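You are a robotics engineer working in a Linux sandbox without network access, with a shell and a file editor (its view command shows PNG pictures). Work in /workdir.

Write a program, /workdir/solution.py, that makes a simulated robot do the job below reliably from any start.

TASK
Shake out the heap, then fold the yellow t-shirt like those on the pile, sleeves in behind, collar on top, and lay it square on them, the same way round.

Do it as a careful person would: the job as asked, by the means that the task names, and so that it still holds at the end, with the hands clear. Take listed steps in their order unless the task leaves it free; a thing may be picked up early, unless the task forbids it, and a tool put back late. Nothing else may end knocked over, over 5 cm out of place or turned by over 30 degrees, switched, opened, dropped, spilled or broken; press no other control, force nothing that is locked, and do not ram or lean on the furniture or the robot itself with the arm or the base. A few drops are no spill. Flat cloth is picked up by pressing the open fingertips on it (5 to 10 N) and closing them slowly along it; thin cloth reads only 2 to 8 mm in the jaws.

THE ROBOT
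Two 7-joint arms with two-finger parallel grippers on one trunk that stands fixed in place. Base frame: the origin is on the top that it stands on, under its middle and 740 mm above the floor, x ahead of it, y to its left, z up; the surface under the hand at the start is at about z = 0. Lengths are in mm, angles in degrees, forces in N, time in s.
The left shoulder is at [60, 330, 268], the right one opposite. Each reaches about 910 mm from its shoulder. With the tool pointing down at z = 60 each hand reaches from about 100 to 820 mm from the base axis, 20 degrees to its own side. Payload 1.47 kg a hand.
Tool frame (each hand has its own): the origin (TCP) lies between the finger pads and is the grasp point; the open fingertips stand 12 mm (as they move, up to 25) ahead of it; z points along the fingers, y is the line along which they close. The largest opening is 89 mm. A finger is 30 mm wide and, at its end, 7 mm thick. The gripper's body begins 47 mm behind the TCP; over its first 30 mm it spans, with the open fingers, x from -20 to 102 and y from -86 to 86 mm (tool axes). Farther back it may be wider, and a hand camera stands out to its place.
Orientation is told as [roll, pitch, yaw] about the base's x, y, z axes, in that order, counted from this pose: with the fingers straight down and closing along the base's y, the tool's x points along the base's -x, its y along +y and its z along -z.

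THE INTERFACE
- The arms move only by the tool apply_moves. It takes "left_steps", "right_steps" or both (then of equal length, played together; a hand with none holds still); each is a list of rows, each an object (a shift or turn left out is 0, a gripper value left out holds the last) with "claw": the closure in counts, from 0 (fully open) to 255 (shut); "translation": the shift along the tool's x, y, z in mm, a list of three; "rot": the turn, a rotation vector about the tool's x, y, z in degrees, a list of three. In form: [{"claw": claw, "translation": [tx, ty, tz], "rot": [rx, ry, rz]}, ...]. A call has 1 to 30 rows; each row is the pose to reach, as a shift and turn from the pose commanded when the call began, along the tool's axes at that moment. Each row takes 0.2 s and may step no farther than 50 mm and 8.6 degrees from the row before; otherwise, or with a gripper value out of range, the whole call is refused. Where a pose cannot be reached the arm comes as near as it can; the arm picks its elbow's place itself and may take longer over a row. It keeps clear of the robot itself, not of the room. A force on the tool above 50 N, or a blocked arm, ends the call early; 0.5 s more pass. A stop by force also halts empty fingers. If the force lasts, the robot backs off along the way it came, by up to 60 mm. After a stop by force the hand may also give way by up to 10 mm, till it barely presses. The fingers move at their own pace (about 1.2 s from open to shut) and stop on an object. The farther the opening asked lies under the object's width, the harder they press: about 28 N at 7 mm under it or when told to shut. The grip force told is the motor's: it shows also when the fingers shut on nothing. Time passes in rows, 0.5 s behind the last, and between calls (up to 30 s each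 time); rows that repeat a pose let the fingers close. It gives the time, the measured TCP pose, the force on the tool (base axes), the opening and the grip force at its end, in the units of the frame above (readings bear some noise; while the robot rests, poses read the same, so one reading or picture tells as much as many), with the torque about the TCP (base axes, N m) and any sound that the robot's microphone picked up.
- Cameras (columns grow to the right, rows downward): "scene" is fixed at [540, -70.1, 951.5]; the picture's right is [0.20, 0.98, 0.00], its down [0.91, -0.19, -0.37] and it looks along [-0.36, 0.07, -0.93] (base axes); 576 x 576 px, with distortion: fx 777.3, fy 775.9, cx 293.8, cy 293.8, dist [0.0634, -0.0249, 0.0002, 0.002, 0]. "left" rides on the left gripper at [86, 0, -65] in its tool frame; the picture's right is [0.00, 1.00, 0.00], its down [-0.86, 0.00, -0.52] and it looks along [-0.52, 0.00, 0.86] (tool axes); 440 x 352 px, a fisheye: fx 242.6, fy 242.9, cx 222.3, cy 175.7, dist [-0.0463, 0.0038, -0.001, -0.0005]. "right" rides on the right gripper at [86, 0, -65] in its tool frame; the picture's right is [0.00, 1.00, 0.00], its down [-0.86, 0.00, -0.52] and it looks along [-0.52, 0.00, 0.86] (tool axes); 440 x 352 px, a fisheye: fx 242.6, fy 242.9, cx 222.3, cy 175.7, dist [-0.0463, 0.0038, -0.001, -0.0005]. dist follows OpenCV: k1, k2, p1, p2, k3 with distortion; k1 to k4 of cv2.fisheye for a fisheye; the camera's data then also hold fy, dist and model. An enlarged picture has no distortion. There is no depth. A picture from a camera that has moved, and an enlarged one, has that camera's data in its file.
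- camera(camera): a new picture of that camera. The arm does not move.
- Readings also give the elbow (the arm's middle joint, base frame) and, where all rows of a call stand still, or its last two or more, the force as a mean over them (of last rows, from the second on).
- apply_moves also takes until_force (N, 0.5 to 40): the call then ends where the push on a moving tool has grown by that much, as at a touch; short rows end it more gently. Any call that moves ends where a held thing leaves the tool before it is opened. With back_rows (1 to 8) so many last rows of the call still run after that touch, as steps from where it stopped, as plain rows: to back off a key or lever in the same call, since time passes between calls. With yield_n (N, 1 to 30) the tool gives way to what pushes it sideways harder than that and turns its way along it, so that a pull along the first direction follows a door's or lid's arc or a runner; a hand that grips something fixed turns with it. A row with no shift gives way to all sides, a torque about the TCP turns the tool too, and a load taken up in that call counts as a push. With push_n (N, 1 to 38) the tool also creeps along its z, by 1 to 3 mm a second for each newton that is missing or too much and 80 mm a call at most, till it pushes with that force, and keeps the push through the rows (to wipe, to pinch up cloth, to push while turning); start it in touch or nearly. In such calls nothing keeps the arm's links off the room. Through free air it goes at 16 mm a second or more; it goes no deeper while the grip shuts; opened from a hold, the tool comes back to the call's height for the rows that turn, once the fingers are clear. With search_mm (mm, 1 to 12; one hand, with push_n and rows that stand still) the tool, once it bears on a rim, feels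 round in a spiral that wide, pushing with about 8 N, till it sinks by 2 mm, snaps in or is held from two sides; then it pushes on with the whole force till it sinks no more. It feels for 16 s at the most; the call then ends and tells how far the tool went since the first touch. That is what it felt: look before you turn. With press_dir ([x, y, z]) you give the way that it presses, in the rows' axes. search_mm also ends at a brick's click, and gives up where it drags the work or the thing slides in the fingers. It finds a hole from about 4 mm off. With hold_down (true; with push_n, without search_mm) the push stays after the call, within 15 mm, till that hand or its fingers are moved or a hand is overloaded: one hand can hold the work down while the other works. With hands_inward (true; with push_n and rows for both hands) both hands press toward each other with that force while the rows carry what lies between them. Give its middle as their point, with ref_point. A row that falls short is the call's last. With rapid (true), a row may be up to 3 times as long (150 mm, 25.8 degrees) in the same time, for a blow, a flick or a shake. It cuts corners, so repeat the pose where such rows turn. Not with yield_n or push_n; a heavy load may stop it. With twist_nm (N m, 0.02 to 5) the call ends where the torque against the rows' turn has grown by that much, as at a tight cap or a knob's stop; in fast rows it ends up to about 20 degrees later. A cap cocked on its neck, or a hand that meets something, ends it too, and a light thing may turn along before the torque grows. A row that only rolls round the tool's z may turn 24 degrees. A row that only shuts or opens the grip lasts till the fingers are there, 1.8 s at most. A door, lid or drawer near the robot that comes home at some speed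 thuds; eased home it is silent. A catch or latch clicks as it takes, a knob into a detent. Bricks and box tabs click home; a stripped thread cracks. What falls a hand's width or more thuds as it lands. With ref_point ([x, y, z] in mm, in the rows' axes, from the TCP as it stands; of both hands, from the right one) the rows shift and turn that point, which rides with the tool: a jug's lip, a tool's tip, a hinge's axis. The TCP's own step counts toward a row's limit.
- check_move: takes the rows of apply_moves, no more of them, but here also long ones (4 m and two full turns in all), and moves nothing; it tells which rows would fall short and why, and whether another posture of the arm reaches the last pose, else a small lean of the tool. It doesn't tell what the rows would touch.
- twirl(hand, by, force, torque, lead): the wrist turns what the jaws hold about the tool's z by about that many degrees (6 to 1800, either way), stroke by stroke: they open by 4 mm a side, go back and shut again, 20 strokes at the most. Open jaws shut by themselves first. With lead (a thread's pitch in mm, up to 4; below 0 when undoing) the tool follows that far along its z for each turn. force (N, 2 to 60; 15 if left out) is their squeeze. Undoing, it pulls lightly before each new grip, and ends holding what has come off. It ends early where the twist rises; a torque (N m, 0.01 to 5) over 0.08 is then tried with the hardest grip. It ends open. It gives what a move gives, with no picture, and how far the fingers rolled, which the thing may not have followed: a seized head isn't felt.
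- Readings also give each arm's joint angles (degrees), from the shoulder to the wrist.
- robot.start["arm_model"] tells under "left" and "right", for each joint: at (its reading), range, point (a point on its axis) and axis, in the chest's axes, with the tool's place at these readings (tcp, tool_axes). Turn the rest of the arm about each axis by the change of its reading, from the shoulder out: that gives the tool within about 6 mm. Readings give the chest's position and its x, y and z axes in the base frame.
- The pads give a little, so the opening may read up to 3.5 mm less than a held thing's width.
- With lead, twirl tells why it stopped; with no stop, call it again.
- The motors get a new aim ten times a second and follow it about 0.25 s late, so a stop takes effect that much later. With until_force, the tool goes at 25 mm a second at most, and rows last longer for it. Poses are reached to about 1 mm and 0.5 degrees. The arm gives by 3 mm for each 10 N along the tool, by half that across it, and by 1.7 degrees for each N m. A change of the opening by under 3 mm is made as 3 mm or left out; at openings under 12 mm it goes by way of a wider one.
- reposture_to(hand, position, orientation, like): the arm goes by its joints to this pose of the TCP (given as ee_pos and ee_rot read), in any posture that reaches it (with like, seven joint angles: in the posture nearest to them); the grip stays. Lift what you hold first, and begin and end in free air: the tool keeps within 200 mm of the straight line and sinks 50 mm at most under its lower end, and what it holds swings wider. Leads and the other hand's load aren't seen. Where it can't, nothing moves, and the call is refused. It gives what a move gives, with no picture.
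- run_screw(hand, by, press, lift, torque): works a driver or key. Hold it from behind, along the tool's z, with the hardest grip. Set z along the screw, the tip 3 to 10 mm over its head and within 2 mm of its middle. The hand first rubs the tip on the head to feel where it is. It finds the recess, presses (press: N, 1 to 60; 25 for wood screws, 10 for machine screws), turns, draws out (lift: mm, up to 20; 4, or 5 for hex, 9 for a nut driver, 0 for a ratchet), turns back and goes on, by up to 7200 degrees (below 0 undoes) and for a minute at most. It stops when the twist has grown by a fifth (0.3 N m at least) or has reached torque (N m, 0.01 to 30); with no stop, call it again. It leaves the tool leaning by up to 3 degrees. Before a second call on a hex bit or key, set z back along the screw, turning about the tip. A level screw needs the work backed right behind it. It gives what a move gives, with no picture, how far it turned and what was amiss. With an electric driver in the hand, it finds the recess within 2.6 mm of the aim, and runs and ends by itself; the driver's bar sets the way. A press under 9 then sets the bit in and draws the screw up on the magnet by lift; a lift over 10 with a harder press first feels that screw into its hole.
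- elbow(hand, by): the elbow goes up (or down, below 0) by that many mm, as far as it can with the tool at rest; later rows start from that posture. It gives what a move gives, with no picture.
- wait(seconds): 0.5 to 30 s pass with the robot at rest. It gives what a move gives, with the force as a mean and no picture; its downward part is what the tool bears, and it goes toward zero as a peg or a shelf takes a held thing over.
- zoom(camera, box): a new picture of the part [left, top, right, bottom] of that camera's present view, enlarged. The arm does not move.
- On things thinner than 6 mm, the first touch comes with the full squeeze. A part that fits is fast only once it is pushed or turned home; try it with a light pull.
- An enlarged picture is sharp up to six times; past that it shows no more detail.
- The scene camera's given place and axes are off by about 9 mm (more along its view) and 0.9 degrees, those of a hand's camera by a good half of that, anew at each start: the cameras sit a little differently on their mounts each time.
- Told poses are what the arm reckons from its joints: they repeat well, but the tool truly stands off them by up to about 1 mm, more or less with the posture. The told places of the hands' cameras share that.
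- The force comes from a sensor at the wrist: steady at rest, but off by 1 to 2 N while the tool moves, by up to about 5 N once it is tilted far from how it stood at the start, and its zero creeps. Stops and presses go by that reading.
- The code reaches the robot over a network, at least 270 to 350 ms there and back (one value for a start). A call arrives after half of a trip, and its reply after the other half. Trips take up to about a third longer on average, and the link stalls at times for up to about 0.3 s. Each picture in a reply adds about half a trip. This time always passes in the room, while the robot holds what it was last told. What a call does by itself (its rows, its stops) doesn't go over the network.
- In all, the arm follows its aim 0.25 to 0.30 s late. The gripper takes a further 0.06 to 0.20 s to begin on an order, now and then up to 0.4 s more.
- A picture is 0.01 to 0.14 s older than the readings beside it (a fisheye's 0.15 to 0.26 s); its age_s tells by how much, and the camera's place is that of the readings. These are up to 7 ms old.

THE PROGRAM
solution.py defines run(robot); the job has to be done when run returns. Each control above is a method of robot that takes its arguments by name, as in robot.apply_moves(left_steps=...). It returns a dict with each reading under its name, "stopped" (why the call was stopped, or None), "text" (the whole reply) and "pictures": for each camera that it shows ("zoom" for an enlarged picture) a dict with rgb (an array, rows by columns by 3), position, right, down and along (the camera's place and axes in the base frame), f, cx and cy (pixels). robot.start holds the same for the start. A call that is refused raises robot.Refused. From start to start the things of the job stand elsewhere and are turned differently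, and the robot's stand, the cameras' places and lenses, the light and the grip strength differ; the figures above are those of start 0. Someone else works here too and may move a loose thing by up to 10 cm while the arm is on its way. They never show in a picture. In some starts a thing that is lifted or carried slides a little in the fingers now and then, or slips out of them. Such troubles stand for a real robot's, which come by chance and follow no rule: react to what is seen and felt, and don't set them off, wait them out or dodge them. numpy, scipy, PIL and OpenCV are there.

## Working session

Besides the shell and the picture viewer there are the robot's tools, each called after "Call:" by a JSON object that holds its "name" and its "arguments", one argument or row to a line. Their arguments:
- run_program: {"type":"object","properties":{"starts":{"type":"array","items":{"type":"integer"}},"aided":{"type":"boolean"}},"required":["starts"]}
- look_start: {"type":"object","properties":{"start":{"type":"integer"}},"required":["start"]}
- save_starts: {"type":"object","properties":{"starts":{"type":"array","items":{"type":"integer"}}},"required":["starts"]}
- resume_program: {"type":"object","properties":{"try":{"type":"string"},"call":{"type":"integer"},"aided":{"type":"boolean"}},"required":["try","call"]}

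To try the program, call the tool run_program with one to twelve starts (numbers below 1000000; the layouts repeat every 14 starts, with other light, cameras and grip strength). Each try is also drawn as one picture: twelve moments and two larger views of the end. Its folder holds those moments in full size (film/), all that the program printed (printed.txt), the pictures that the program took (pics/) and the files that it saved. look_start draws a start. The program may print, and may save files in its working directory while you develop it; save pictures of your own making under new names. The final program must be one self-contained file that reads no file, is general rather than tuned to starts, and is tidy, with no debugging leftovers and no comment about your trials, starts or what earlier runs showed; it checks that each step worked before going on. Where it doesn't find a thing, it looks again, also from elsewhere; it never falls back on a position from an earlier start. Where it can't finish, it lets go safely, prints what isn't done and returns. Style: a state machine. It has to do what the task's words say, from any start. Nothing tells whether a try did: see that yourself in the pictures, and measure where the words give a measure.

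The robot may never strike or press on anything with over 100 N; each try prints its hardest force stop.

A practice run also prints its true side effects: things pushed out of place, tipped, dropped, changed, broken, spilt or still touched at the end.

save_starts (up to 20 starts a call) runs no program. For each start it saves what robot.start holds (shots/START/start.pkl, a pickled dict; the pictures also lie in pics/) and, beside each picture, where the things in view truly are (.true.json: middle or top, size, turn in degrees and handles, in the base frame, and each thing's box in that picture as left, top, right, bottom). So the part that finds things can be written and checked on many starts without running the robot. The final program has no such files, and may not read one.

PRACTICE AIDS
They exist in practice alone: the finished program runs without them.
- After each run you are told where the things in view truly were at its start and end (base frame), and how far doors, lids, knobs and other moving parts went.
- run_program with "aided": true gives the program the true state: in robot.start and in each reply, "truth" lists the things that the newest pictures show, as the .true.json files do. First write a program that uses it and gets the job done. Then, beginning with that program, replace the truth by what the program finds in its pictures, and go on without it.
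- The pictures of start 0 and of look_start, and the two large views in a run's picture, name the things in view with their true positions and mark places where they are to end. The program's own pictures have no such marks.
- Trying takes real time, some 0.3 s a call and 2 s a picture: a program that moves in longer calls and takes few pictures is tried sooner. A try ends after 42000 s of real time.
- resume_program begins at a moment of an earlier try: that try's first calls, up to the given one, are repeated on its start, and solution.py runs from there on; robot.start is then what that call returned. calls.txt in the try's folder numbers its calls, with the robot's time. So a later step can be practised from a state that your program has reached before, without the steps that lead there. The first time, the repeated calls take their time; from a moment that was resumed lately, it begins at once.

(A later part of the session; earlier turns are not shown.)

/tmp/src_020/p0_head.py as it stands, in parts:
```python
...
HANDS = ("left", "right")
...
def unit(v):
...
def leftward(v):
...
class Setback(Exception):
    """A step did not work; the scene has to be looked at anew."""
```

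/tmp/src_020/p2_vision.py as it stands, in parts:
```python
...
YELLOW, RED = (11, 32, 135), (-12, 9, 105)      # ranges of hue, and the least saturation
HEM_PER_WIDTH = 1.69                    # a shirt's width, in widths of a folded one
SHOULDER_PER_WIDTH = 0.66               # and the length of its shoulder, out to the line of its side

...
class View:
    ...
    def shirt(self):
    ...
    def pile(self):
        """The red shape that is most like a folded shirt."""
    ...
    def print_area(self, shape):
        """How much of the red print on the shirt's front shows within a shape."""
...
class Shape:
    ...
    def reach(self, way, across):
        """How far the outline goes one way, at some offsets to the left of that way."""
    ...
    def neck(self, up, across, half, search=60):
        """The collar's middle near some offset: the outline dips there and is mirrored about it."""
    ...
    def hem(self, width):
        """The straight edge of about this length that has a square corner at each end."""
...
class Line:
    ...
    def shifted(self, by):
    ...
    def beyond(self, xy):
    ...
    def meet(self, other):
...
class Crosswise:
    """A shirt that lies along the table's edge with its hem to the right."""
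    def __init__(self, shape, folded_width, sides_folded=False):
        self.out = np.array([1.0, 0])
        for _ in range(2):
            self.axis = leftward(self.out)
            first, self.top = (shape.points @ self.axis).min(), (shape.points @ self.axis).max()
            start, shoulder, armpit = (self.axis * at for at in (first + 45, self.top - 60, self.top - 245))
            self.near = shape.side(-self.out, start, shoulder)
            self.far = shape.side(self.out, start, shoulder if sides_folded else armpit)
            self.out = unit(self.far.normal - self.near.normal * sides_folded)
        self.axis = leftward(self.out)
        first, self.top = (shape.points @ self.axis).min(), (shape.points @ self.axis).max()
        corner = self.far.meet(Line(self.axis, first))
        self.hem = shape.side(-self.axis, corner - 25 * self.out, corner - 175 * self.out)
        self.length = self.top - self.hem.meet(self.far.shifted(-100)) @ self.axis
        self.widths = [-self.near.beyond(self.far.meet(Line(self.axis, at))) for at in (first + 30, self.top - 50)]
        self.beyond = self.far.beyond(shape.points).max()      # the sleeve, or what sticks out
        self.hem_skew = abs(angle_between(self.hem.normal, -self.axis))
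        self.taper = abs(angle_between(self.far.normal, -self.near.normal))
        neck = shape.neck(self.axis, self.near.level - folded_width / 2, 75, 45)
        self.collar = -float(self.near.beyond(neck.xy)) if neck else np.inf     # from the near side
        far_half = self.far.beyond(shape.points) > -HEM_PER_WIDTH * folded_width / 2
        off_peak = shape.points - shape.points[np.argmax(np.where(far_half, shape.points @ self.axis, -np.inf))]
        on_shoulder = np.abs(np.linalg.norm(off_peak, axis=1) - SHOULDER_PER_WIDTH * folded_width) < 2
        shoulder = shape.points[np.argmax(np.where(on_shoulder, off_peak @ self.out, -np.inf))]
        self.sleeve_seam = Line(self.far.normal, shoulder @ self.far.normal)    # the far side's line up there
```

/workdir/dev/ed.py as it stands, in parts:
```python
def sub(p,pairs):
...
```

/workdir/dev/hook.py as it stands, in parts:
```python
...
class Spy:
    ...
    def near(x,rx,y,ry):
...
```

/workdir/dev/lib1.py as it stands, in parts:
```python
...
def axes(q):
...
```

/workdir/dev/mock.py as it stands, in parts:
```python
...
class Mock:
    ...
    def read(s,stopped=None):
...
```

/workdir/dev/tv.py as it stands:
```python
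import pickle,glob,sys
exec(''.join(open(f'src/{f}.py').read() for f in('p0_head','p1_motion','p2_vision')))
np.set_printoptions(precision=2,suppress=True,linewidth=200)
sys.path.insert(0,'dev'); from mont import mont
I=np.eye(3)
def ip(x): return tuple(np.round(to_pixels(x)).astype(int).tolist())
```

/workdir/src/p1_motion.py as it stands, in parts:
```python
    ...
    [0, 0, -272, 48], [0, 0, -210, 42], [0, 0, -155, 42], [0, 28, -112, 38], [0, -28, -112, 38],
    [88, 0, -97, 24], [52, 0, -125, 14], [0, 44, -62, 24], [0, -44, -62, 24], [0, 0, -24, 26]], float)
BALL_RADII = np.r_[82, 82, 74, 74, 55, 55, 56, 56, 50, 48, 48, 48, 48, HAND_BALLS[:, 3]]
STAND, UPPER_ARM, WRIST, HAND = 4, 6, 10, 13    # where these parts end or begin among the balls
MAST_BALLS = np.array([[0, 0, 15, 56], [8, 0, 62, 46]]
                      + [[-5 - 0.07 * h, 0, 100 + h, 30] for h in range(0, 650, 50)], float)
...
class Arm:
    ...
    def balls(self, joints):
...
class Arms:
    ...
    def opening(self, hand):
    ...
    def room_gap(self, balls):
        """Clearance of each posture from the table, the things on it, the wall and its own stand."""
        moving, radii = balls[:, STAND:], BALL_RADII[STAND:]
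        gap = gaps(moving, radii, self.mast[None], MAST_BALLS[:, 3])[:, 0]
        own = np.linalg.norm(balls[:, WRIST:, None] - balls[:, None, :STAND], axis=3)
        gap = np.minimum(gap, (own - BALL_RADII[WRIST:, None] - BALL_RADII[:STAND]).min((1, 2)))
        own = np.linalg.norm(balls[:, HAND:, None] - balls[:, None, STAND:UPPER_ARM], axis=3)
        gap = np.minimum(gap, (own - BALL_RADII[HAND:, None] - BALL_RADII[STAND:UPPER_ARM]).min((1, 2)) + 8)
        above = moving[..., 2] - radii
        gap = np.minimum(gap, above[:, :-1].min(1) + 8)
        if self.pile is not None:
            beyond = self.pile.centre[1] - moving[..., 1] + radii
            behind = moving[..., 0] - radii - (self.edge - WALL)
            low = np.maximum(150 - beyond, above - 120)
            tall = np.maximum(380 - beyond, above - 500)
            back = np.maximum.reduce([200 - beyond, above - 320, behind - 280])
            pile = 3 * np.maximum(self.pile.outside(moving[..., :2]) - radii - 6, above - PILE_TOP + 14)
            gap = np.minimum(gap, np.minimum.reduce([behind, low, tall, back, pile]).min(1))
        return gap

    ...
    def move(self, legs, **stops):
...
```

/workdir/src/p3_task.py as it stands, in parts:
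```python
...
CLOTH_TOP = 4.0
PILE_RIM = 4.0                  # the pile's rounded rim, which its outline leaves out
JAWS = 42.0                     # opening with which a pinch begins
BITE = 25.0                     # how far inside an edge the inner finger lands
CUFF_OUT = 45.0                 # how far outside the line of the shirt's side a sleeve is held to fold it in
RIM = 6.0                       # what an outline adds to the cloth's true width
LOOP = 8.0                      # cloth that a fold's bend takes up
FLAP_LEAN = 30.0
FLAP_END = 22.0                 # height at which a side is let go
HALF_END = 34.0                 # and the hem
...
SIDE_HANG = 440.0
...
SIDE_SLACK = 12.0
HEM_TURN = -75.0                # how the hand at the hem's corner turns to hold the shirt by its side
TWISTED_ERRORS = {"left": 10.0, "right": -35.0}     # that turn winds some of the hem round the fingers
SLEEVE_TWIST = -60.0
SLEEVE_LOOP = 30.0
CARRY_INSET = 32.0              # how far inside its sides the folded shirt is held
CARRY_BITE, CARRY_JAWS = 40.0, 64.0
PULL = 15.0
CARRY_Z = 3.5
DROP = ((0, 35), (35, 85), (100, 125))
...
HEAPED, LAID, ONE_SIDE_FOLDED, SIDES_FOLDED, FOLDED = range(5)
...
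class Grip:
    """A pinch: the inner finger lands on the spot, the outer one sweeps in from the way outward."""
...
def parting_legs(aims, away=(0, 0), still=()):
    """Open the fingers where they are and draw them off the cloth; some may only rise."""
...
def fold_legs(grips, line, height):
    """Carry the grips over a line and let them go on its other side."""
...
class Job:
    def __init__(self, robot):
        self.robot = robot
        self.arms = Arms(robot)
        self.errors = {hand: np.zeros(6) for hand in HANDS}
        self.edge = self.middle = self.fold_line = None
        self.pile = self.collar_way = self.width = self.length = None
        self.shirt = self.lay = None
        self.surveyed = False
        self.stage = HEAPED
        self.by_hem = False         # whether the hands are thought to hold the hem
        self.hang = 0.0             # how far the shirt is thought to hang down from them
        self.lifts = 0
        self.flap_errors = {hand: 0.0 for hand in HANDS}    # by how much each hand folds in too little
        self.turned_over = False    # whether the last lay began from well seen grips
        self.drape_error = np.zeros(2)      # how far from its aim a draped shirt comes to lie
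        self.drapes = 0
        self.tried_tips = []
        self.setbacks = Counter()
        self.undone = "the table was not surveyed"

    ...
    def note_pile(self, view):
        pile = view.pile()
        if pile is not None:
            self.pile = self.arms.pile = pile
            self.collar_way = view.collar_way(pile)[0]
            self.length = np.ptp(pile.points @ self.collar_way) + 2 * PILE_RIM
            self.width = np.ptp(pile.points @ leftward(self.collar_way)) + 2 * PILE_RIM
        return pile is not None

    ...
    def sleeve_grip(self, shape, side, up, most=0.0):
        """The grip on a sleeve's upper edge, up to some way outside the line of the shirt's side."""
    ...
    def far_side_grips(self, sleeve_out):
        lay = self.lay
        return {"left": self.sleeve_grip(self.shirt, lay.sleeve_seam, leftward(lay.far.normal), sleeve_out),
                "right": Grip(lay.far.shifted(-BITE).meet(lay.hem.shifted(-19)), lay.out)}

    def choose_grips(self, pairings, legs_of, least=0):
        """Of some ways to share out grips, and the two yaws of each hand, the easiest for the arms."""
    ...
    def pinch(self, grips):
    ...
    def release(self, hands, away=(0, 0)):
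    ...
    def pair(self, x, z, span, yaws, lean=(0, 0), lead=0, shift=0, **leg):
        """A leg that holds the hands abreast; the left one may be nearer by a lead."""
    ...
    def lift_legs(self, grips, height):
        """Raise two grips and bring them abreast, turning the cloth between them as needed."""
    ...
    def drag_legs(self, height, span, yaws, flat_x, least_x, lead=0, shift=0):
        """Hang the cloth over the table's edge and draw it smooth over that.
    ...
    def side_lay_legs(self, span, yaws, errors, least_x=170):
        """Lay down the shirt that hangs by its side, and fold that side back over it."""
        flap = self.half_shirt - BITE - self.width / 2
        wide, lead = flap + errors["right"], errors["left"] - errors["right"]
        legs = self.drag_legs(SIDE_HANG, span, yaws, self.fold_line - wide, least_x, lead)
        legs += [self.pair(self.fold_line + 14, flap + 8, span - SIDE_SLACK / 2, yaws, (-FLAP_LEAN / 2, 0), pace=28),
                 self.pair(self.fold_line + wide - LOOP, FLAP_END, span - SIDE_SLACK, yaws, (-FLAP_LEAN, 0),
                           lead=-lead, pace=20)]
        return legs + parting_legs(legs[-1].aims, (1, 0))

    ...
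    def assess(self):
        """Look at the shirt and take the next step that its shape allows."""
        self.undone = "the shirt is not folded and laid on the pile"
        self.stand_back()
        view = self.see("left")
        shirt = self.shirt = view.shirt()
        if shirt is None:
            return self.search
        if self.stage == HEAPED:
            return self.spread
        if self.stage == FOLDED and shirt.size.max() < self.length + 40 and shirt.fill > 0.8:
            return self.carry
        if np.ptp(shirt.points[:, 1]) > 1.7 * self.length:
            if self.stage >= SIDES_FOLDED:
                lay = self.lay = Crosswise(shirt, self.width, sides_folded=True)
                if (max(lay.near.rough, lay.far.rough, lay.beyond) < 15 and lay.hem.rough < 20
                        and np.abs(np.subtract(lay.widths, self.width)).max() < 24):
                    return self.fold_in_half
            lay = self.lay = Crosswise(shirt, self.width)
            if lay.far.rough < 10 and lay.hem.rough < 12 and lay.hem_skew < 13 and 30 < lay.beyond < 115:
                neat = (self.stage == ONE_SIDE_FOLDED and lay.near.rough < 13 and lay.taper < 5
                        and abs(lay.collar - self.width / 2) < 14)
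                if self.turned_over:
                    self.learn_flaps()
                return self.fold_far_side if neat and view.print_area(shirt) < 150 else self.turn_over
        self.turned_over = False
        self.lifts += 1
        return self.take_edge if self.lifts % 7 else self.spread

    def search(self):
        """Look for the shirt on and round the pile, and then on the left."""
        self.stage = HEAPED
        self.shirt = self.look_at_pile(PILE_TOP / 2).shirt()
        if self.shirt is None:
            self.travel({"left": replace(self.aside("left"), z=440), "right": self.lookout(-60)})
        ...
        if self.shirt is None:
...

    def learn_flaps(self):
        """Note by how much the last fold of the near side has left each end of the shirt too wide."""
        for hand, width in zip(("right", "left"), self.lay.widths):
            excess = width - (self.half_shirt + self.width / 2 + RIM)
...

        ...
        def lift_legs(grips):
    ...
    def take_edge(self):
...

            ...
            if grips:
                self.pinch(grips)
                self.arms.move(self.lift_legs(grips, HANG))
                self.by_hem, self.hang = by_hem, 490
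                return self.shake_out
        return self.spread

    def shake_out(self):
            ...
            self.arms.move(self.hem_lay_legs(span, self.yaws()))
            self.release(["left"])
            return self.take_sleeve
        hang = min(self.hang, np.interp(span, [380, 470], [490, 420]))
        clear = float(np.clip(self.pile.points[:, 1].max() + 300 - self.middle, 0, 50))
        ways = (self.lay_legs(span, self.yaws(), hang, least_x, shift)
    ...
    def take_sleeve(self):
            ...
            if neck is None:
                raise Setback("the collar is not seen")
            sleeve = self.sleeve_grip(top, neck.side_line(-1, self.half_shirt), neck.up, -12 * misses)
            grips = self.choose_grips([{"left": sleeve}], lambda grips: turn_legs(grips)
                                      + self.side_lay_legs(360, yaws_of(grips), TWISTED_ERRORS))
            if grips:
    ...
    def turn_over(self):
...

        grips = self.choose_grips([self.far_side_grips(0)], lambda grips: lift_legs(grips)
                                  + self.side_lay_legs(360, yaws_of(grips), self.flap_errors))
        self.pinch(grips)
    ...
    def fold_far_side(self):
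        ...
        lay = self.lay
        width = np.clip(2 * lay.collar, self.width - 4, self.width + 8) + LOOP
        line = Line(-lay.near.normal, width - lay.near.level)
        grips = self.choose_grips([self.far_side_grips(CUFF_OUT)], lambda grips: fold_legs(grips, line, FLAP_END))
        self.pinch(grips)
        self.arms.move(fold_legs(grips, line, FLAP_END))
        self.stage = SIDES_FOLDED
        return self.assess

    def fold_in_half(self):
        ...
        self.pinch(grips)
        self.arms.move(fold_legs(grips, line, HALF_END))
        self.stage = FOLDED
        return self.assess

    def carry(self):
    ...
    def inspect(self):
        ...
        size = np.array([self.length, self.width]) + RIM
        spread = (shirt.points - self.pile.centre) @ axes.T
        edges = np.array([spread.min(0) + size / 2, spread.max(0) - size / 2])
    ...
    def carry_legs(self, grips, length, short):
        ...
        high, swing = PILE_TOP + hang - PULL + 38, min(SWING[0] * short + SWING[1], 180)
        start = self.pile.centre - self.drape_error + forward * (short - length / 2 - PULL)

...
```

View /tmp/m0.png

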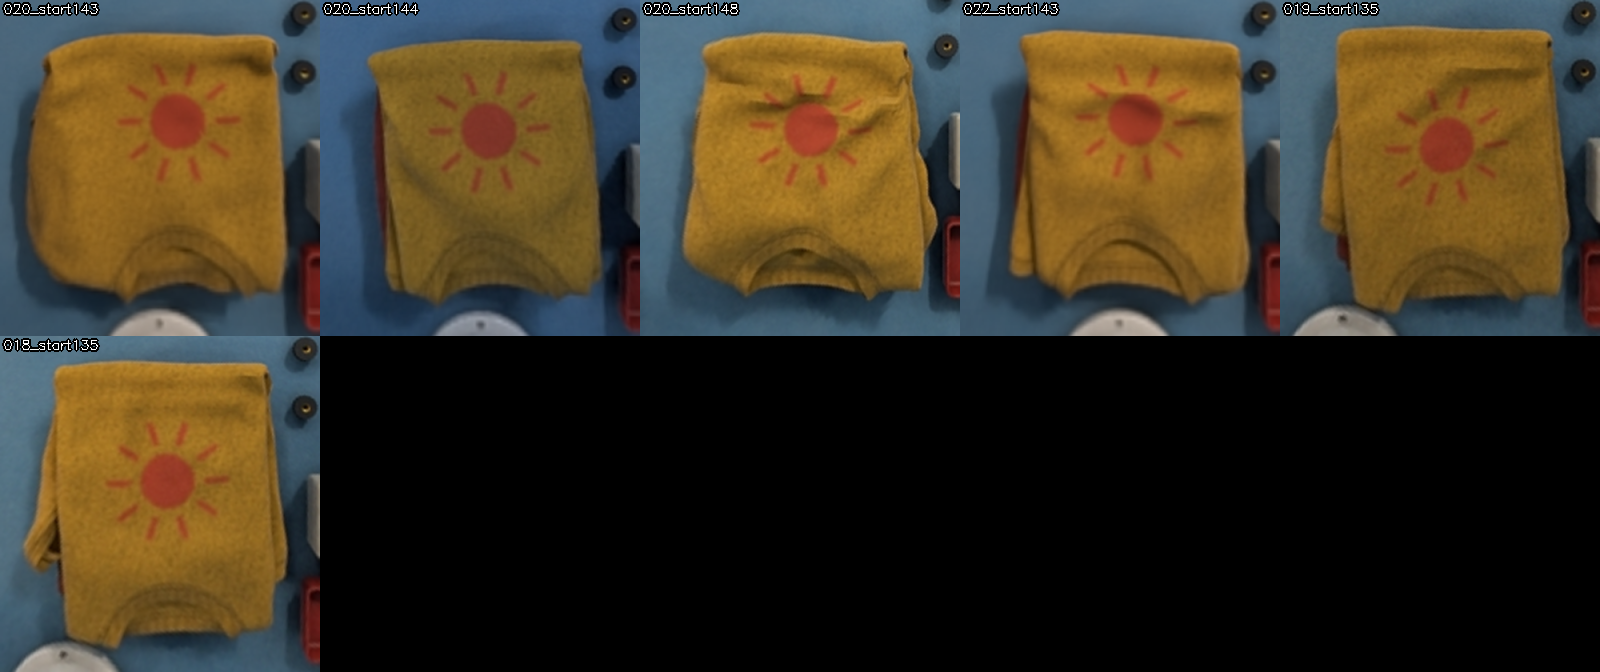

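```bash
cd /workdir && python3 dev/sum.py 020; grep -h "cross" runs/020_start*/log.txt | head -50; cat dev/views.py
```

```text
140 02 spread 03 shake_o s344 04 take_ed shake_o s330 05 take_ed shake_o s356 06 take_ed shake_o s323 take_sl 07 08 09 10 lay_and s400 <the right hand holds no cloth> let_go 11 spread 12 shake_o s382 13 take_ed shake_o s316 take_sl 14 15 16 17 18 19 <stopped in row 14 (right hand): the force on the> let_go 20
141 02 spread 03 shake_o s435 04 take_ed shake_o s221 05 take_ed shake_o s395 06 take_ed shake_o s531 07 take_ed shake_o s322 take_sl 08 lay_and s395 09 turn_ov lay_and s403 10 fold_fa 11 fold_in <stopped in row 12 (left hand): the arm was block> let_go 12 take_ed shake_o s189 13
143 02 spread 03 shake_o s346 04 take_ed shake_o s311 05 take_ed shake_o s387 06 take_ed shake_o s319 take_sl 07 lay_and s389 08 turn_ov lay_and s406 09 turn_ov lay_and s409 10 fold_fa 11 fold_in 12 carry 13 14 short20 inspect 15
144 02 spread 03 shake_o s342 04 take_ed shake_o s324 take_sl 05 lay_and s385 06 turn_ov lay_and s397 07 turn_ov lay_and s397 08 fold_fa 09 fold_in 10 carry 11 12 short20 inspect 13
145 02 spread 03 shake_o s337 04 take_ed shake_o s322 05 take_ed shake_o s369 06 take_ed shake_o s309 take_sl 07 lay_and s398 08 take_ed shake_o s223 09 take_ed shake_o s301 10 take_ed shake_o s375 11 spread 12 shake_o s575 13
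146 02 spread 03 shake_o s356 04 take_ed shake_o s338 05 take_ed shake_o s361 06 take_ed shake_o s326 take_sl 07 lay_and s400 08 turn_ov lay_and s405 09 turn_ov lay_and s405 10 fold_fa 11 fold_in <stopped in row 28 (left hand): the arm was block> let_go 12 take_ed shake_o s182 13
147 02 spread 03 shake_o s436 04 take_ed shake_o s367 05 take_ed shake_o s319 take_sl 06 07 lay_and s402 08 turn_ov lay_and s410 09 fold_fa 10 fold_in <stopped in row 12 (left hand): the arm was block> let_go 11 take_ed shake_o s199 12 take_ed shake_o s495 13
148 02 spread 03 shake_o s427 04 take_ed shake_o s375 05 take_ed shake_o s329 take_sl 06 07 08 lay_and s412 09 turn_ov lay_and s413 10 fold_fa 11 fold_in 12 carry 13 14 short20 inspect 15
150 02 spread 03 shake_o s376 04 take_ed shake_o s374 05 take_ed shake_o s325 take_sl 06 lay_and s413 07 turn_ov lay_and s406 08 turn_ov lay_and s409 09 fold_fa 10 fold_in <[148.2, 250.0, 60.1]> <[-35.4, -12.0, -171.9]> <[0.2, 1.0, 0.6]> <[-0.17, 0.01, 0.03]> <40.0> <0.1> <[41.9, 357.1, 564.0]> <stopped in row 28 (left hand): the arm was block> let_go 11 take_ed shake_o s194 12 take_ed shake_o s473 13
151 02 spread 03 shake_o s341 04 take_ed shake_o s332 05 take_ed shake_o s375 06 take_ed shake_o s319 take_sl 07 lay_and s389 08 take_ed shake_o s226 09 take_ed shake_o s324 10 take_ed shake_o s371 11 spread 12 shake_o s408 13
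152 02 spread 03 shake_o s345 04 take_ed shake_o s312 take_sl 05 lay_and s397 06 turn_ov lay_and s396 07 turn_ov lay_and s405 08 fold_fa 09 fold_in <stopped in row 13 (left hand): the arm was block> let_go 10 take_ed shake_o s189 11 take_ed shake_o s482 12 take_ed shake_o s393 13
153 02 spread 03 shake_o s365 04 take_ed shake_o s318 05 take_ed shake_o s365 06 take_ed shake_o s326 take_sl 07 lay_and s388 08 turn_ov lay_and s400 09 turn_ov lay_and s398 10 turn_ov lay_and s394 11 turn_ov lay_and s402 12
   cross w 268 302 len 468 hemskew 0.8 taper 4.7 rough 4/2/1 beyond 67 ang -3.1 near 130 collar 81 line 160 errs [0, 0]
   cross w 297 296 len 487 hemskew 0.2 taper 0.2 rough 4/3/1 beyond 93 ang 3.5 near 134 collar 106 line 160 errs [3, 4]
   cross w 213 197 len 485 hemskew 2.0 taper 2.3 rough 5/3/3 beyond 4 ang 5.1 near 136 collar 109 line 160 errs [3, 4]
   cross w 215 217 len 248 hemskew 1.6 taper 0.7 rough 1/3/2 beyond 2 ang 5.6 near 133 collar 88 line 160 errs [3, 4]
   cross w 283 293 len 475 hemskew 1.7 taper 1.4 rough 6/1/1 beyond 89 ang 0.4 near 135 collar 89 line 160 errs [0, 0]
   cross w 300 289 len 485 hemskew 0.8 taper 1.6 rough 13/1/1 beyond 97 ang 3.7 near 146 collar 103 line 160 errs [-1, 5]
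   cross w 290 289 len 487 hemskew 0.4 taper 0.2 rough 5/1/1 beyond 99 ang 4.2 near 135 collar 104 line 160 errs [-2, 4]
   cross w 207 198 len 487 hemskew 0.1 taper 1.3 rough 7/5/5 beyond 6 ang 5.0 near 139 collar 104 line 160 errs [-2, 4]
   cross w 272 291 len 468 hemskew 0.2 taper 2.7 rough 5/2/1 beyond 79 ang -1.0 near 133 collar 85 line 160 errs [0, 0]
   cross w 291 288 len 482 hemskew 0.0 taper 0.4 rough 7/1/1 beyond 98 ang 3.3 near 145 collar 108 line 160 errs [0, 2]
   cross w 297 279 len 485 hemskew 1.8 taper 2.5 rough 5/1/1 beyond 94 ang 7.2 near 137 collar 100 line 160 errs [-4, 6]
   cross w 197 187 len 481 hemskew 1.7 taper 1.5 rough 6/2/5 beyond 3 ang 6.7 near 141 collar 99 line 160 errs [-4, 6]
   cross w 234 317 len 454 hemskew 15.2 taper 12.0 rough 7/19/10 beyond 67 ang -11.3 near 129 collar 100 line 160 errs [0, 0]
   cross w 269 285 len 475 hemskew 1.1 taper 2.3 rough 6/2/2 beyond 82 ang 0.7 near 134 collar 83 line 160 errs [0, 0]
   cross w 287 280 len 485 hemskew 1.7 taper 0.9 rough 6/1/1 beyond 96 ang 4.3 near 141 collar 93 line 160 errs [-2, 1]
   cross w 291 283 len 484 hemskew 0.3 taper 1.0 rough 4/2/1 beyond 94 ang 5.2 near 140 collar 98 line 160 errs [-3, 4]
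   cross w 206 194 len 485 hemskew 1.1 taper 1.7 rough 5/4/5 beyond 4 ang 5.0 near 142 collar 98 line 160 errs [-3, 4]
   cross w 201 210 len 248 hemskew 1.1 taper 3.1 rough 5/1/3 beyond 2 ang 3.2 near 138 collar 89 line 160 errs [-3, 4]
   cross w 264 279 len 469 hemskew 2.6 taper 2.1 rough 10/2/1 beyond 91 ang -3.0 near 102 collar 83 line 130 errs [0, 0]
   cross w 295 290 len 486 hemskew 0.5 taper 0.7 rough 4/1/1 beyond 78 ang 2.1 near 107 collar 106 line 130 errs [1, 4]
   cross w 213 201 len 484 hemskew 1.7 taper 1.7 rough 4/2/3 beyond 2 ang 2.7 near 111 collar 104 line 130 errs [1, 4]
   cross w 212 208 len 261 hemskew 3.5 taper 1.0 rough 3/1/2 beyond 3 ang 0.5 near 101 collar 107 line 130 errs [1, 4]
   cross w 269 291 len 469 hemskew 1.7 taper 3.3 rough 4/2/1 beyond 82 ang -3.9 near 103 collar 90 line 129 errs [0, 0]
   cross w 295 289 len 488 hemskew 0.9 taper 0.9 rough 4/2/1 beyond 90 ang 2.9 near 104 collar 105 line 129 errs [0, 3]
   cross w 208 194 len 486 hemskew 2.8 taper 2.0 rough 4/3/2 beyond 2 ang 3.8 near 106 collar 104 line 129 errs [0, 3]
   cross w 269 305 len 480 hemskew 0.6 taper 5.0 rough 6/1/1 beyond 86 ang -2.3 near 140 collar 100 line 160 errs [0, 0]
   cross w 301 298 len 487 hemskew 0.4 taper 0.5 rough 7/1/1 beyond 98 ang 4.1 near 140 collar 109 line 160 errs [3, 5]
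   cross w 290 284 len 489 hemskew 1.0 taper 0.8 rough 5/1/1 beyond 100 ang 3.5 near 139 collar 101 line 160 errs [0, 5]
   cross w 214 194 len 490 hemskew 1.6 taper 2.7 rough 6/3/6 beyond 4 ang 4.2 near 141 collar 100 line 160 errs [0, 5]
   cross w 221 217 len 257 hemskew 4.5 taper 1.2 rough 2/2/4 beyond 2 ang 2.2 near 127 collar 100 line 160 errs [0, 5]
   cross w 90 414 len 471 hemskew 1.8 taper 49.8 rough 10/65/63 beyond 40 ang -47.6 near 98 collar inf line 130 errs [0, 0]
   cross w 257 283 len 474 hemskew 0.7 taper 3.6 rough 4/2/1 beyond 83 ang -1.3 near 129 collar 85 line 160 errs [0, 0]
   cross w 288 285 len 486 hemskew 1.2 taper 0.4 rough 7/2/1 beyond 96 ang 3.2 near 140 collar 100 line 160 errs [0, 2]
   cross w 291 291 len 487 hemskew 0.3 taper 0.1 rough 11/1/1 beyond 97 ang 2.2 near 140 collar 109 line 160 errs [4, 5]
   cross w 217 202 len 487 hemskew 3.9 taper 2.0 rough 11/2/4 beyond 2 ang 3.5 near 142 collar 110 line 160 errs [4, 5]
   cross w 225 216 len 253 hemskew 4.2 taper 2.9 rough 2/2/6 beyond 2 ang 1.6 near 122 collar 103 line 160 errs [4, 5]
   cross w 277 291 len 470 hemskew 0.0 taper 2.0 rough 5/2/1 beyond 74 ang -0.8 near 130 collar 79 line 160 errs [0, 0]
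   cross w 284 312 len 482 hemskew 0.8 taper 3.9 rough 4/1/1 beyond 67 ang -3.5 near 148 collar 127 line 160 errs [11, -3]
   cross w 294 278 len 486 hemskew 0.3 taper 2.2 rough 6/1/1 beyond 91 ang 6.3 near 134 collar 91 line 160 errs [5, -1]
   cross w 291 283 len 486 hemskew 0.2 taper 1.1 rough 8/1/1 beyond 97 ang 4.1 near 135 collar 100 line 160 errs [1, -1]
   cross w 289 287 len 485 hemskew 0.9 taper 0.2 rough 5/1/1 beyond 97 ang 2.6 near 135 collar 107 line 160 errs [0, -1]
"python3 dev/views.py COLS W files... : top-down maps of saved views"
exec(open('/workdir/dev/tv.py').read())
def topview(f,h=None,box=(560,20,330,-400)):
    d=pickle.load(open(f,'rb')); h=h or (50 if 'inspect' in f else 4)
    v=View(d['pic'],d['frame'],h); im=v.rgb.copy()
    T=d['truth'].get('yellow t-shirt')
    if T:
        for k,c in enumerate(T['own_corners']): cv2.circle(im,ip((d['frame']@c)[:2]),4,[(255,0,0),(255,0,255),(0,255,255),(0,0,255)][k],-1)
        cv2.circle(im,ip((d['frame']@T['neck'])[:2]),4,(255,255,255),-1)
    a=ip((box[0],box[2])); b=ip((box[1],box[3])); return im[a[1]:b[1],a[0]:b[0]]
if __name__=='__main__':
    fs=sys.argv[3:]
    mont([topview(f) for f in fs],[f.split('start')[-1].replace('.pkl','') for f in fs],int(sys.argv[1]),int(sys.argv[2]))
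```

```bash
cd /workdir && python3 dev/views.py 3 520 runs/020_start145/v08*.pkl runs/020_start151/v08*.pkl runs/020_start153/v08*.pkl runs/020_start153/v09*.pkl runs/020_start153/v10*.pkl runs/020_start141/v09*.pkl
```

```text
(no output)
```

View /tmp/m0.png

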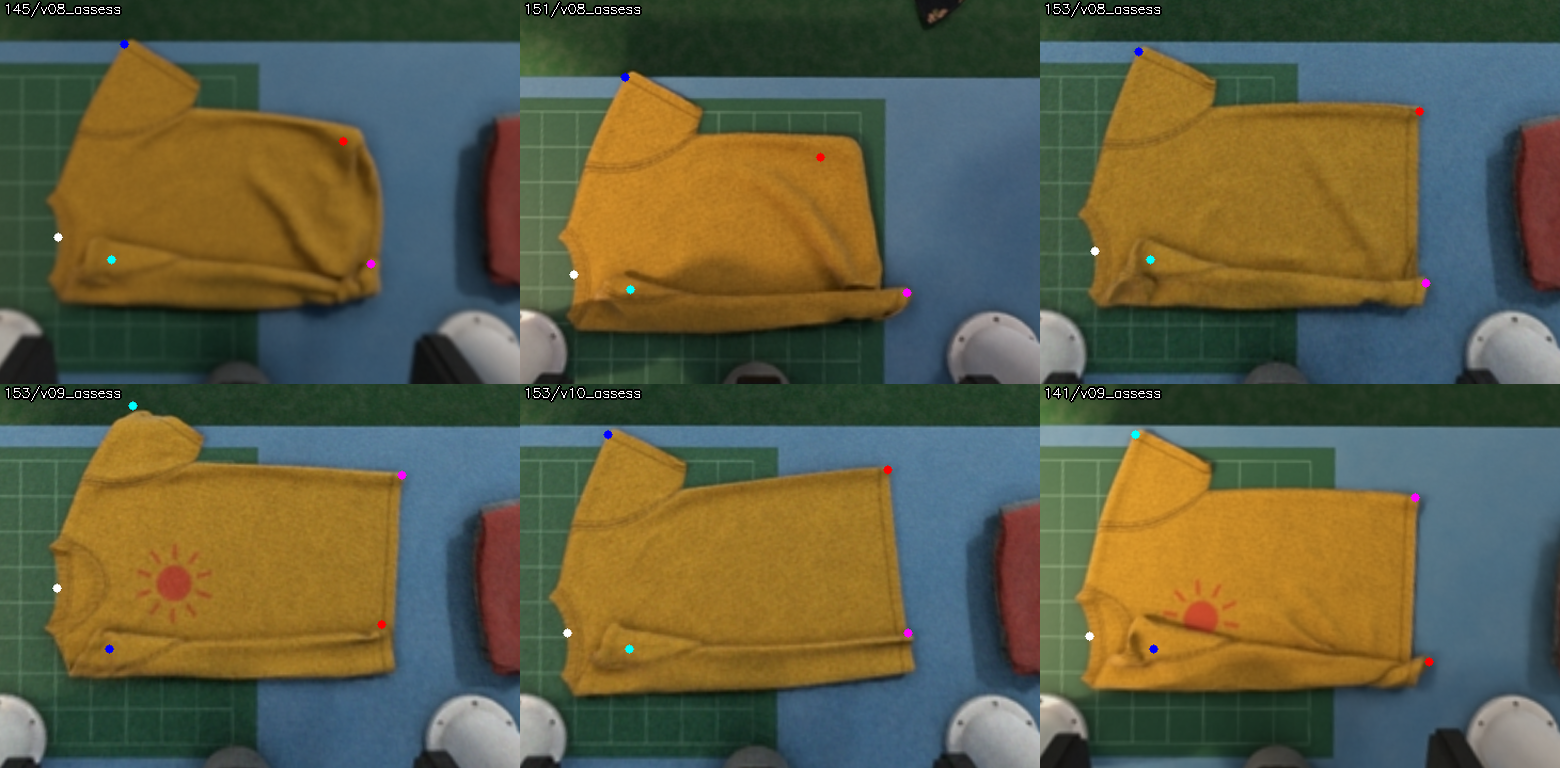

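```bash
cd /workdir && cp -r src /tmp/src_023 && cat > /tmp/e1.py <<'E'
exec(open('/workdir/dev/ed.py').read())
sub('p1_motion.py',[
("""    [88, 0, -97, 24], [52, 0, -125, 14], [0, 44, -62, 24], [0, -44, -62, 24], [0, 0, -24, 26]], float)
""","""    [88, 0, -97, 24], [52, 0, -125, 14], [-42, 0, -108, 22],
    [0, 44, -62, 24], [0, -44, -62, 24], [0, 0, -24, 26]], float)
"""),
("STAND, UPPER_ARM, WRIST, HAND = 4, 6, 10, 13    # where these parts end or begin among the balls\n",
 "STAND, UPPER_ARM, WRIST, HAND, FINGERS = 4, 6, 10, 13, -3   # where these parts end or begin among the balls\n"),
("""        own = np.linalg.norm(balls[:, WRIST:, None] - balls[:, None, :STAND], axis=3)
""","""        own = np.linalg.norm(balls[:, WRIST:, None] - balls[:, None, :STAND], axis=3)
        own[:, FINGERS:] -= 13
"""),
])
sub('p2_vision.py',[
("HEM_PER_WIDTH = 1.69 ","HEM_PER_WIDTH = 1.65 "),
("SHOULDER_PER_WIDTH = 0.66               #","SHOULDER_PER_WIDTH = 0.645              #"),
("""        self.out = np.array([1.0, 0])
        for _ in range(2):
            self.axis = leftward(self.out)
            first, self.top = (shape.points @ self.axis).min(), (shape.points @ self.axis).max()
""","""        self.out = np.array([1.0, 0])
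        far_points = shape.points[shape.points[:, 0] > shape.centre[0] - 30]
        for _ in range(2):
            self.axis = leftward(self.out)
            first, self.top = (far_points @ self.axis).min(), (shape.points @ self.axis).max()
"""),
("""        first, self.top = (shape.points @ self.axis).min(), (shape.points @ self.axis).max()
        corner =""","""        first, self.top = (far_points @ self.axis).min(), (shape.points @ self.axis).max()
        corner ="""),
("""        self.widths = [-self.near.beyond(self.far.meet(Line(self.axis, at))) for at in (first + 30, self.top - 50)]
""","""        self.ends = {"right": Line(self.axis, first + 30), "left": Line(self.axis, self.top - 50)}
        self.widths = {hand: -self.near.beyond(self.far.meet(end)) for hand, end in self.ends.items()}
"""),
])
sub('p3_task.py',[
("PILE_RIM = 4.0                  # the pile's rounded rim, which its outline leaves out\n",
 "PILE_RIM = 6.0                  # the pile's rounded rim, which its outline leaves out\n"
 "COLLAR_RIM = 5.0                # and so much more where the collars lie\n"),
("TWISTED_ERRORS = {","""EXTRA_WIDTHS = {"left": 2.0, "right": -13.0}    # the hem is folded narrower, so that it stays hidden
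SIDE_SKEW = 25.0                # how much the shoulders' end of a laid shirt slides toward the robot
FLAP_ERRORS = {"left": -5.0, "right": 8.0}          # by how much each hand folds in too little
TWISTED_ERRORS = {"""),
("SLEEVE_LOOP = 30.0","SLEEVE_LOOP = 55.0"),
("        self.pile = self.collar_way = self.width = self.length = None\n",
 "        self.pile = self.target = self.collar_way = self.width = self.length = None\n"),
("""        self.lifts = 0
        self.flap_errors = {hand: 0.0 for hand in HANDS}    # by how much each hand folds in too little
""","""        self.lifts = self.turns = 0
        self.flap_errors = dict(FLAP_ERRORS)
"""),
("self.drape_error = np.zeros(2)      #","self.drape_error = np.array([0.0, -6.0])    #"),
("""            self.length = np.ptp(pile.points @ self.collar_way) + 2 * PILE_RIM
""","""            self.target = pile.centre + self.collar_way * COLLAR_RIM / 2
            self.length = np.ptp(pile.points @ self.collar_way) + 2 * PILE_RIM + COLLAR_RIM
"""),
("""        lay = self.lay
        return {"left": self.sleeve_grip(self.shirt, lay.sleeve_seam, leftward(lay.far.normal), sleeve_out),
                "right": Grip(lay.far.shifted(-BITE).meet(lay.hem.shifted(-19)), lay.out)}
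""","""        \"\"\"The grips on the far sleeve, and on the far side as near to the hem as there is cloth.\"\"\"
        lay = self.lay
        across = lay.far.shifted(-BITE).meet(lay.hem.shifted(-19)) @ lay.axis + np.arange(0, 60, 6)
        across = across[np.argmax(self.shirt.reach(lay.out, across - 10) > lay.far.level - 18)]
        spot = lay.axis * across + lay.out * (self.shirt.reach(lay.out, across)[0] - BITE)
        return {"left": self.sleeve_grip(self.shirt, lay.sleeve_seam, lay.axis, sleeve_out),
                "right": Grip(spot, lay.out)}
"""),
(("        flap = self.half_shirt - BITE - self.width / 2\n","        return legs + parting_legs(legs[-1].aims, (1, 0))"),
"""        flaps = {h: self.half_shirt - BITE - (self.width + EXTRA_WIDTHS[h]) / 2 + errors[h] for h in HANDS}
        flap, lead = flaps["right"], flaps["left"] - flaps["right"]
        legs = self.drag_legs(SIDE_HANG, span, yaws, self.fold_line - flap, least_x, lead - SIDE_SKEW)
        legs += [self.pair(self.fold_line + 14, 55, span - SIDE_SLACK / 2, yaws, (-FLAP_LEAN / 2, 0),
                           lead=-SIDE_SKEW, pace=28),
                 self.pair(self.fold_line + flap - LOOP, FLAP_END, span - SIDE_SLACK, yaws, (-FLAP_LEAN, 0),
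                           lead=-lead - SIDE_SKEW, pace=20)]
"""),
(("        if np.ptp(shirt.points[:, 1]) > 1.7 * self.length:","    def search(self):"),
"""        if np.ptp(shirt.points[:, 1]) > 1.65 * self.length:
            if self.stage >= SIDES_FOLDED:
                lay = self.lay = Crosswise(shirt, self.width, sides_folded=True)
                if (max(lay.near.rough, lay.far.rough, lay.beyond) < 15 and lay.hem.rough < 20
                        and all(abs(lay.widths[h] - self.width - EXTRA_WIDTHS[h]) < 18 for h in HANDS)):
                    return self.fold_in_half
            lay = self.lay = Crosswise(shirt, self.width)
            if max(lay.far.rough, lay.hem.rough, lay.hem_skew) < 22 and 30 < lay.beyond < 115:
                smooth = lay.far.rough < 10 and lay.hem.rough < 12 and lay.hem_skew < 10
                if smooth and self.turned_over:
                    self.learn_flaps()
                if (smooth and self.stage == ONE_SIDE_FOLDED and lay.near.rough < 13 and lay.taper < 5
                        and abs(lay.collar - self.width / 2) < 12 and view.print_area(shirt) < 150):
                    return self.fold_far_side
                self.turns += 1
                if self.turns % 7:
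                    return self.turn_over
        self.turned_over = False
        self.lifts += 1
        return self.take_edge if self.lifts % 7 or shirt.hem(2 * self.half_shirt) else self.spread

"""),
(("        for hand, width in zip((\"right\", \"left\"), self.lay.widths):","        self.turned_over = False\n\n    def let_go"),
"""        for hand, width in self.lay.widths.items():
            excess = width - (self.half_shirt + (self.width + EXTRA_WIDTHS[hand]) / 2 + RIM)
            error = self.flap_errors[hand] + 0.35 * np.clip(excess, -15, 15)
            self.flap_errors[hand] = float(np.clip(error, -25, 25))
"""),
("""            self.release(["left"])
            return self.take_sleeve
""","""            self.release(["left"])
            self.lifts = self.turns = 0
            return self.take_sleeve
"""),
("""                raise Setback("the collar is not seen")
""","""                raise Setback("the collar is not seen")
            if neck.xy[0] < self.edge - 95 and not any(room):
                raise Setback("the shirt has not come to lie flat")
"""),
("""        grips = self.choose_grips([self.far_side_grips(0)], lambda grips: lift_legs(grips)
""","""        self.turned_over = False
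        grips = self.choose_grips([self.far_side_grips(0)], lambda grips: lift_legs(grips)
"""),
(("        width = np.clip(2 * lay.collar,","        grips = self.choose_grips([self.far_side_grips(CUFF_OUT)]"),
"""        widths = {h: self.width + EXTRA_WIDTHS[h] for h in HANDS}
        widths["left"] = np.clip(2 * lay.collar, widths["left"] - 5, widths["left"] + 5)
        left, right = (lay.near.shifted(-widths[h] - LOOP).meet(lay.ends[h]) for h in HANDS)
        normal = leftward(unit(right - left))
        line = Line(normal, left @ normal)
"""),
("""        self.arms.move(fold_legs(grips, line, FLAP_END))
        self.stage = SIDES_FOLDED
""","""        self.stage = SIDES_FOLDED
        self.arms.move(fold_legs(grips, line, FLAP_END))
"""),
("""        self.arms.move(fold_legs(grips, line, HALF_END))
        self.stage = FOLDED
""","""        self.stage = FOLDED
        self.arms.move(fold_legs(grips, line, HALF_END))
"""),
("spread = (shirt.points - self.pile.centre) @ axes.T","spread = (shirt.points - self.target) @ axes.T"),
("start = self.pile.centre - self.drape_error","start = self.target - self.drape_error"),
("""        self.pinch(grips)
        bring, lay =""","""        self.pinch(grips)
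        if min(self.arms.opening(hand) for hand in HANDS) < ALL_LAYERS:
            raise Setback("a hand has not caught all layers of the folded shirt")
        bring, lay ="""),
("PULL = 15.0\n","ALL_LAYERS = 4.8                # the least opening of a hand that holds the folded shirt\nPULL = 15.0\n"),
])
E
python3 /tmp/e1.py && grep -n "widths" dev/*.py src/*.py | head -20; grep -h "fold_in\|carry" -A12 runs/020_start14[348]/log.txt runs/022*/log.txt | grep -A1 "grips" | grep "#"
```

```text
dev/cross.py:4:    print(f.split('start')[-1][:7],'w %.0f %.0f len %.0f hemskew %.1f taper %.1f rough %.0f/%.0f/%.0f beyond %.0f ang %.1f collar %.0f'%(*l.widths,l.length,l.hem_skew,l.taper,l.near.rough,l.far.rough,l.hem.rough,l.beyond,bearing(l.out),l.collar),'true %.0f'%-l.near.beyond((d['frame']@T['neck'])[:2]) if T else '','print',int(v.print_area(s)))
dev/hook.py:45:              try: l=Crosswise(s,self.width,self.stage==3); print('   cross w %.0f %.0f len %.0f hemskew %.1f taper %.1f rough %.0f/%.0f/%.0f beyond %.0f ang %.1f near %.0f collar %.0f'%(*l.widths,l.length,l.hem_skew,l.taper,l.near.rough,l.far.rough,l.hem.rough,l.beyond,bearing(l.out),-l.near.level,l.collar),'line',round(self.fold_line),'errs',[round(x) for x in self.flap_errors.values()])
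src/p2_vision.py:9:HEM_PER_WIDTH = 1.65                    # a shirt's width, in widths of a folded one
src/p2_vision.py:351:        self.widths = {hand: -self.near.beyond(self.far.meet(end)) for hand, end in self.ends.items()}
src/p3_task.py:388:                        and all(abs(lay.widths[h] - self.width - EXTRA_WIDTHS[h]) < 18 for h in HANDS)):
src/p3_task.py:419:        for hand, width in self.lay.widths.items():
src/p3_task.py:628:        widths = {h: self.width + EXTRA_WIDTHS[h] for h in HANDS}
src/p3_task.py:629:        widths["left"] = np.clip(2 * lay.collar, widths["left"] - 5, widths["left"] + 5)
src/p3_task.py:630:        left, right = (lay.near.shifted(-widths[h] - LOOP).meet(lay.ends[h]) for h in HANDS)
   #90 t=323.4 [5394] apply l [182, -174, 29] F[0, -1, 6] o4.0 r [343, -158, 31] F[0, -1, 10] o3.2  
   #100 t=357.5 [5858] apply l [156, 80, 33] F[0, -2, 14] o3.6 r [298, 99, 33] F[-1, -3, 10] o7.6  
   #73 t=260.2 [4149] apply l [187, -170, 30] F[0, -2, 5] o3.6 r [338, -144, 31] F[-2, -2, 12] o3.6  
   #82 t=291.2 [5103] apply l [149, 92, 33] F[0, 2, 20] o8.8 r [294, 116, 33] F[0, -2, 12] o7.1  
   #82 t=265.1 [4162] apply l [147, -188, 30] F[0, -1, 6] o3.6 r [311, -184, 31] F[0, -3, 12] o4.4  
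   #90 t=295.0 [4580] apply l [123, 68, 32] F[1, -2, 12] o7.1 r [274, 74, 33] F[-1, -3, 15] o7.7  
   #2 t=358.5 [113] apply l [152, 102, 34] F[1, 20, 23] o8.5 r [302, 105, 32] F[-3, -26, 18] o8.5  
```

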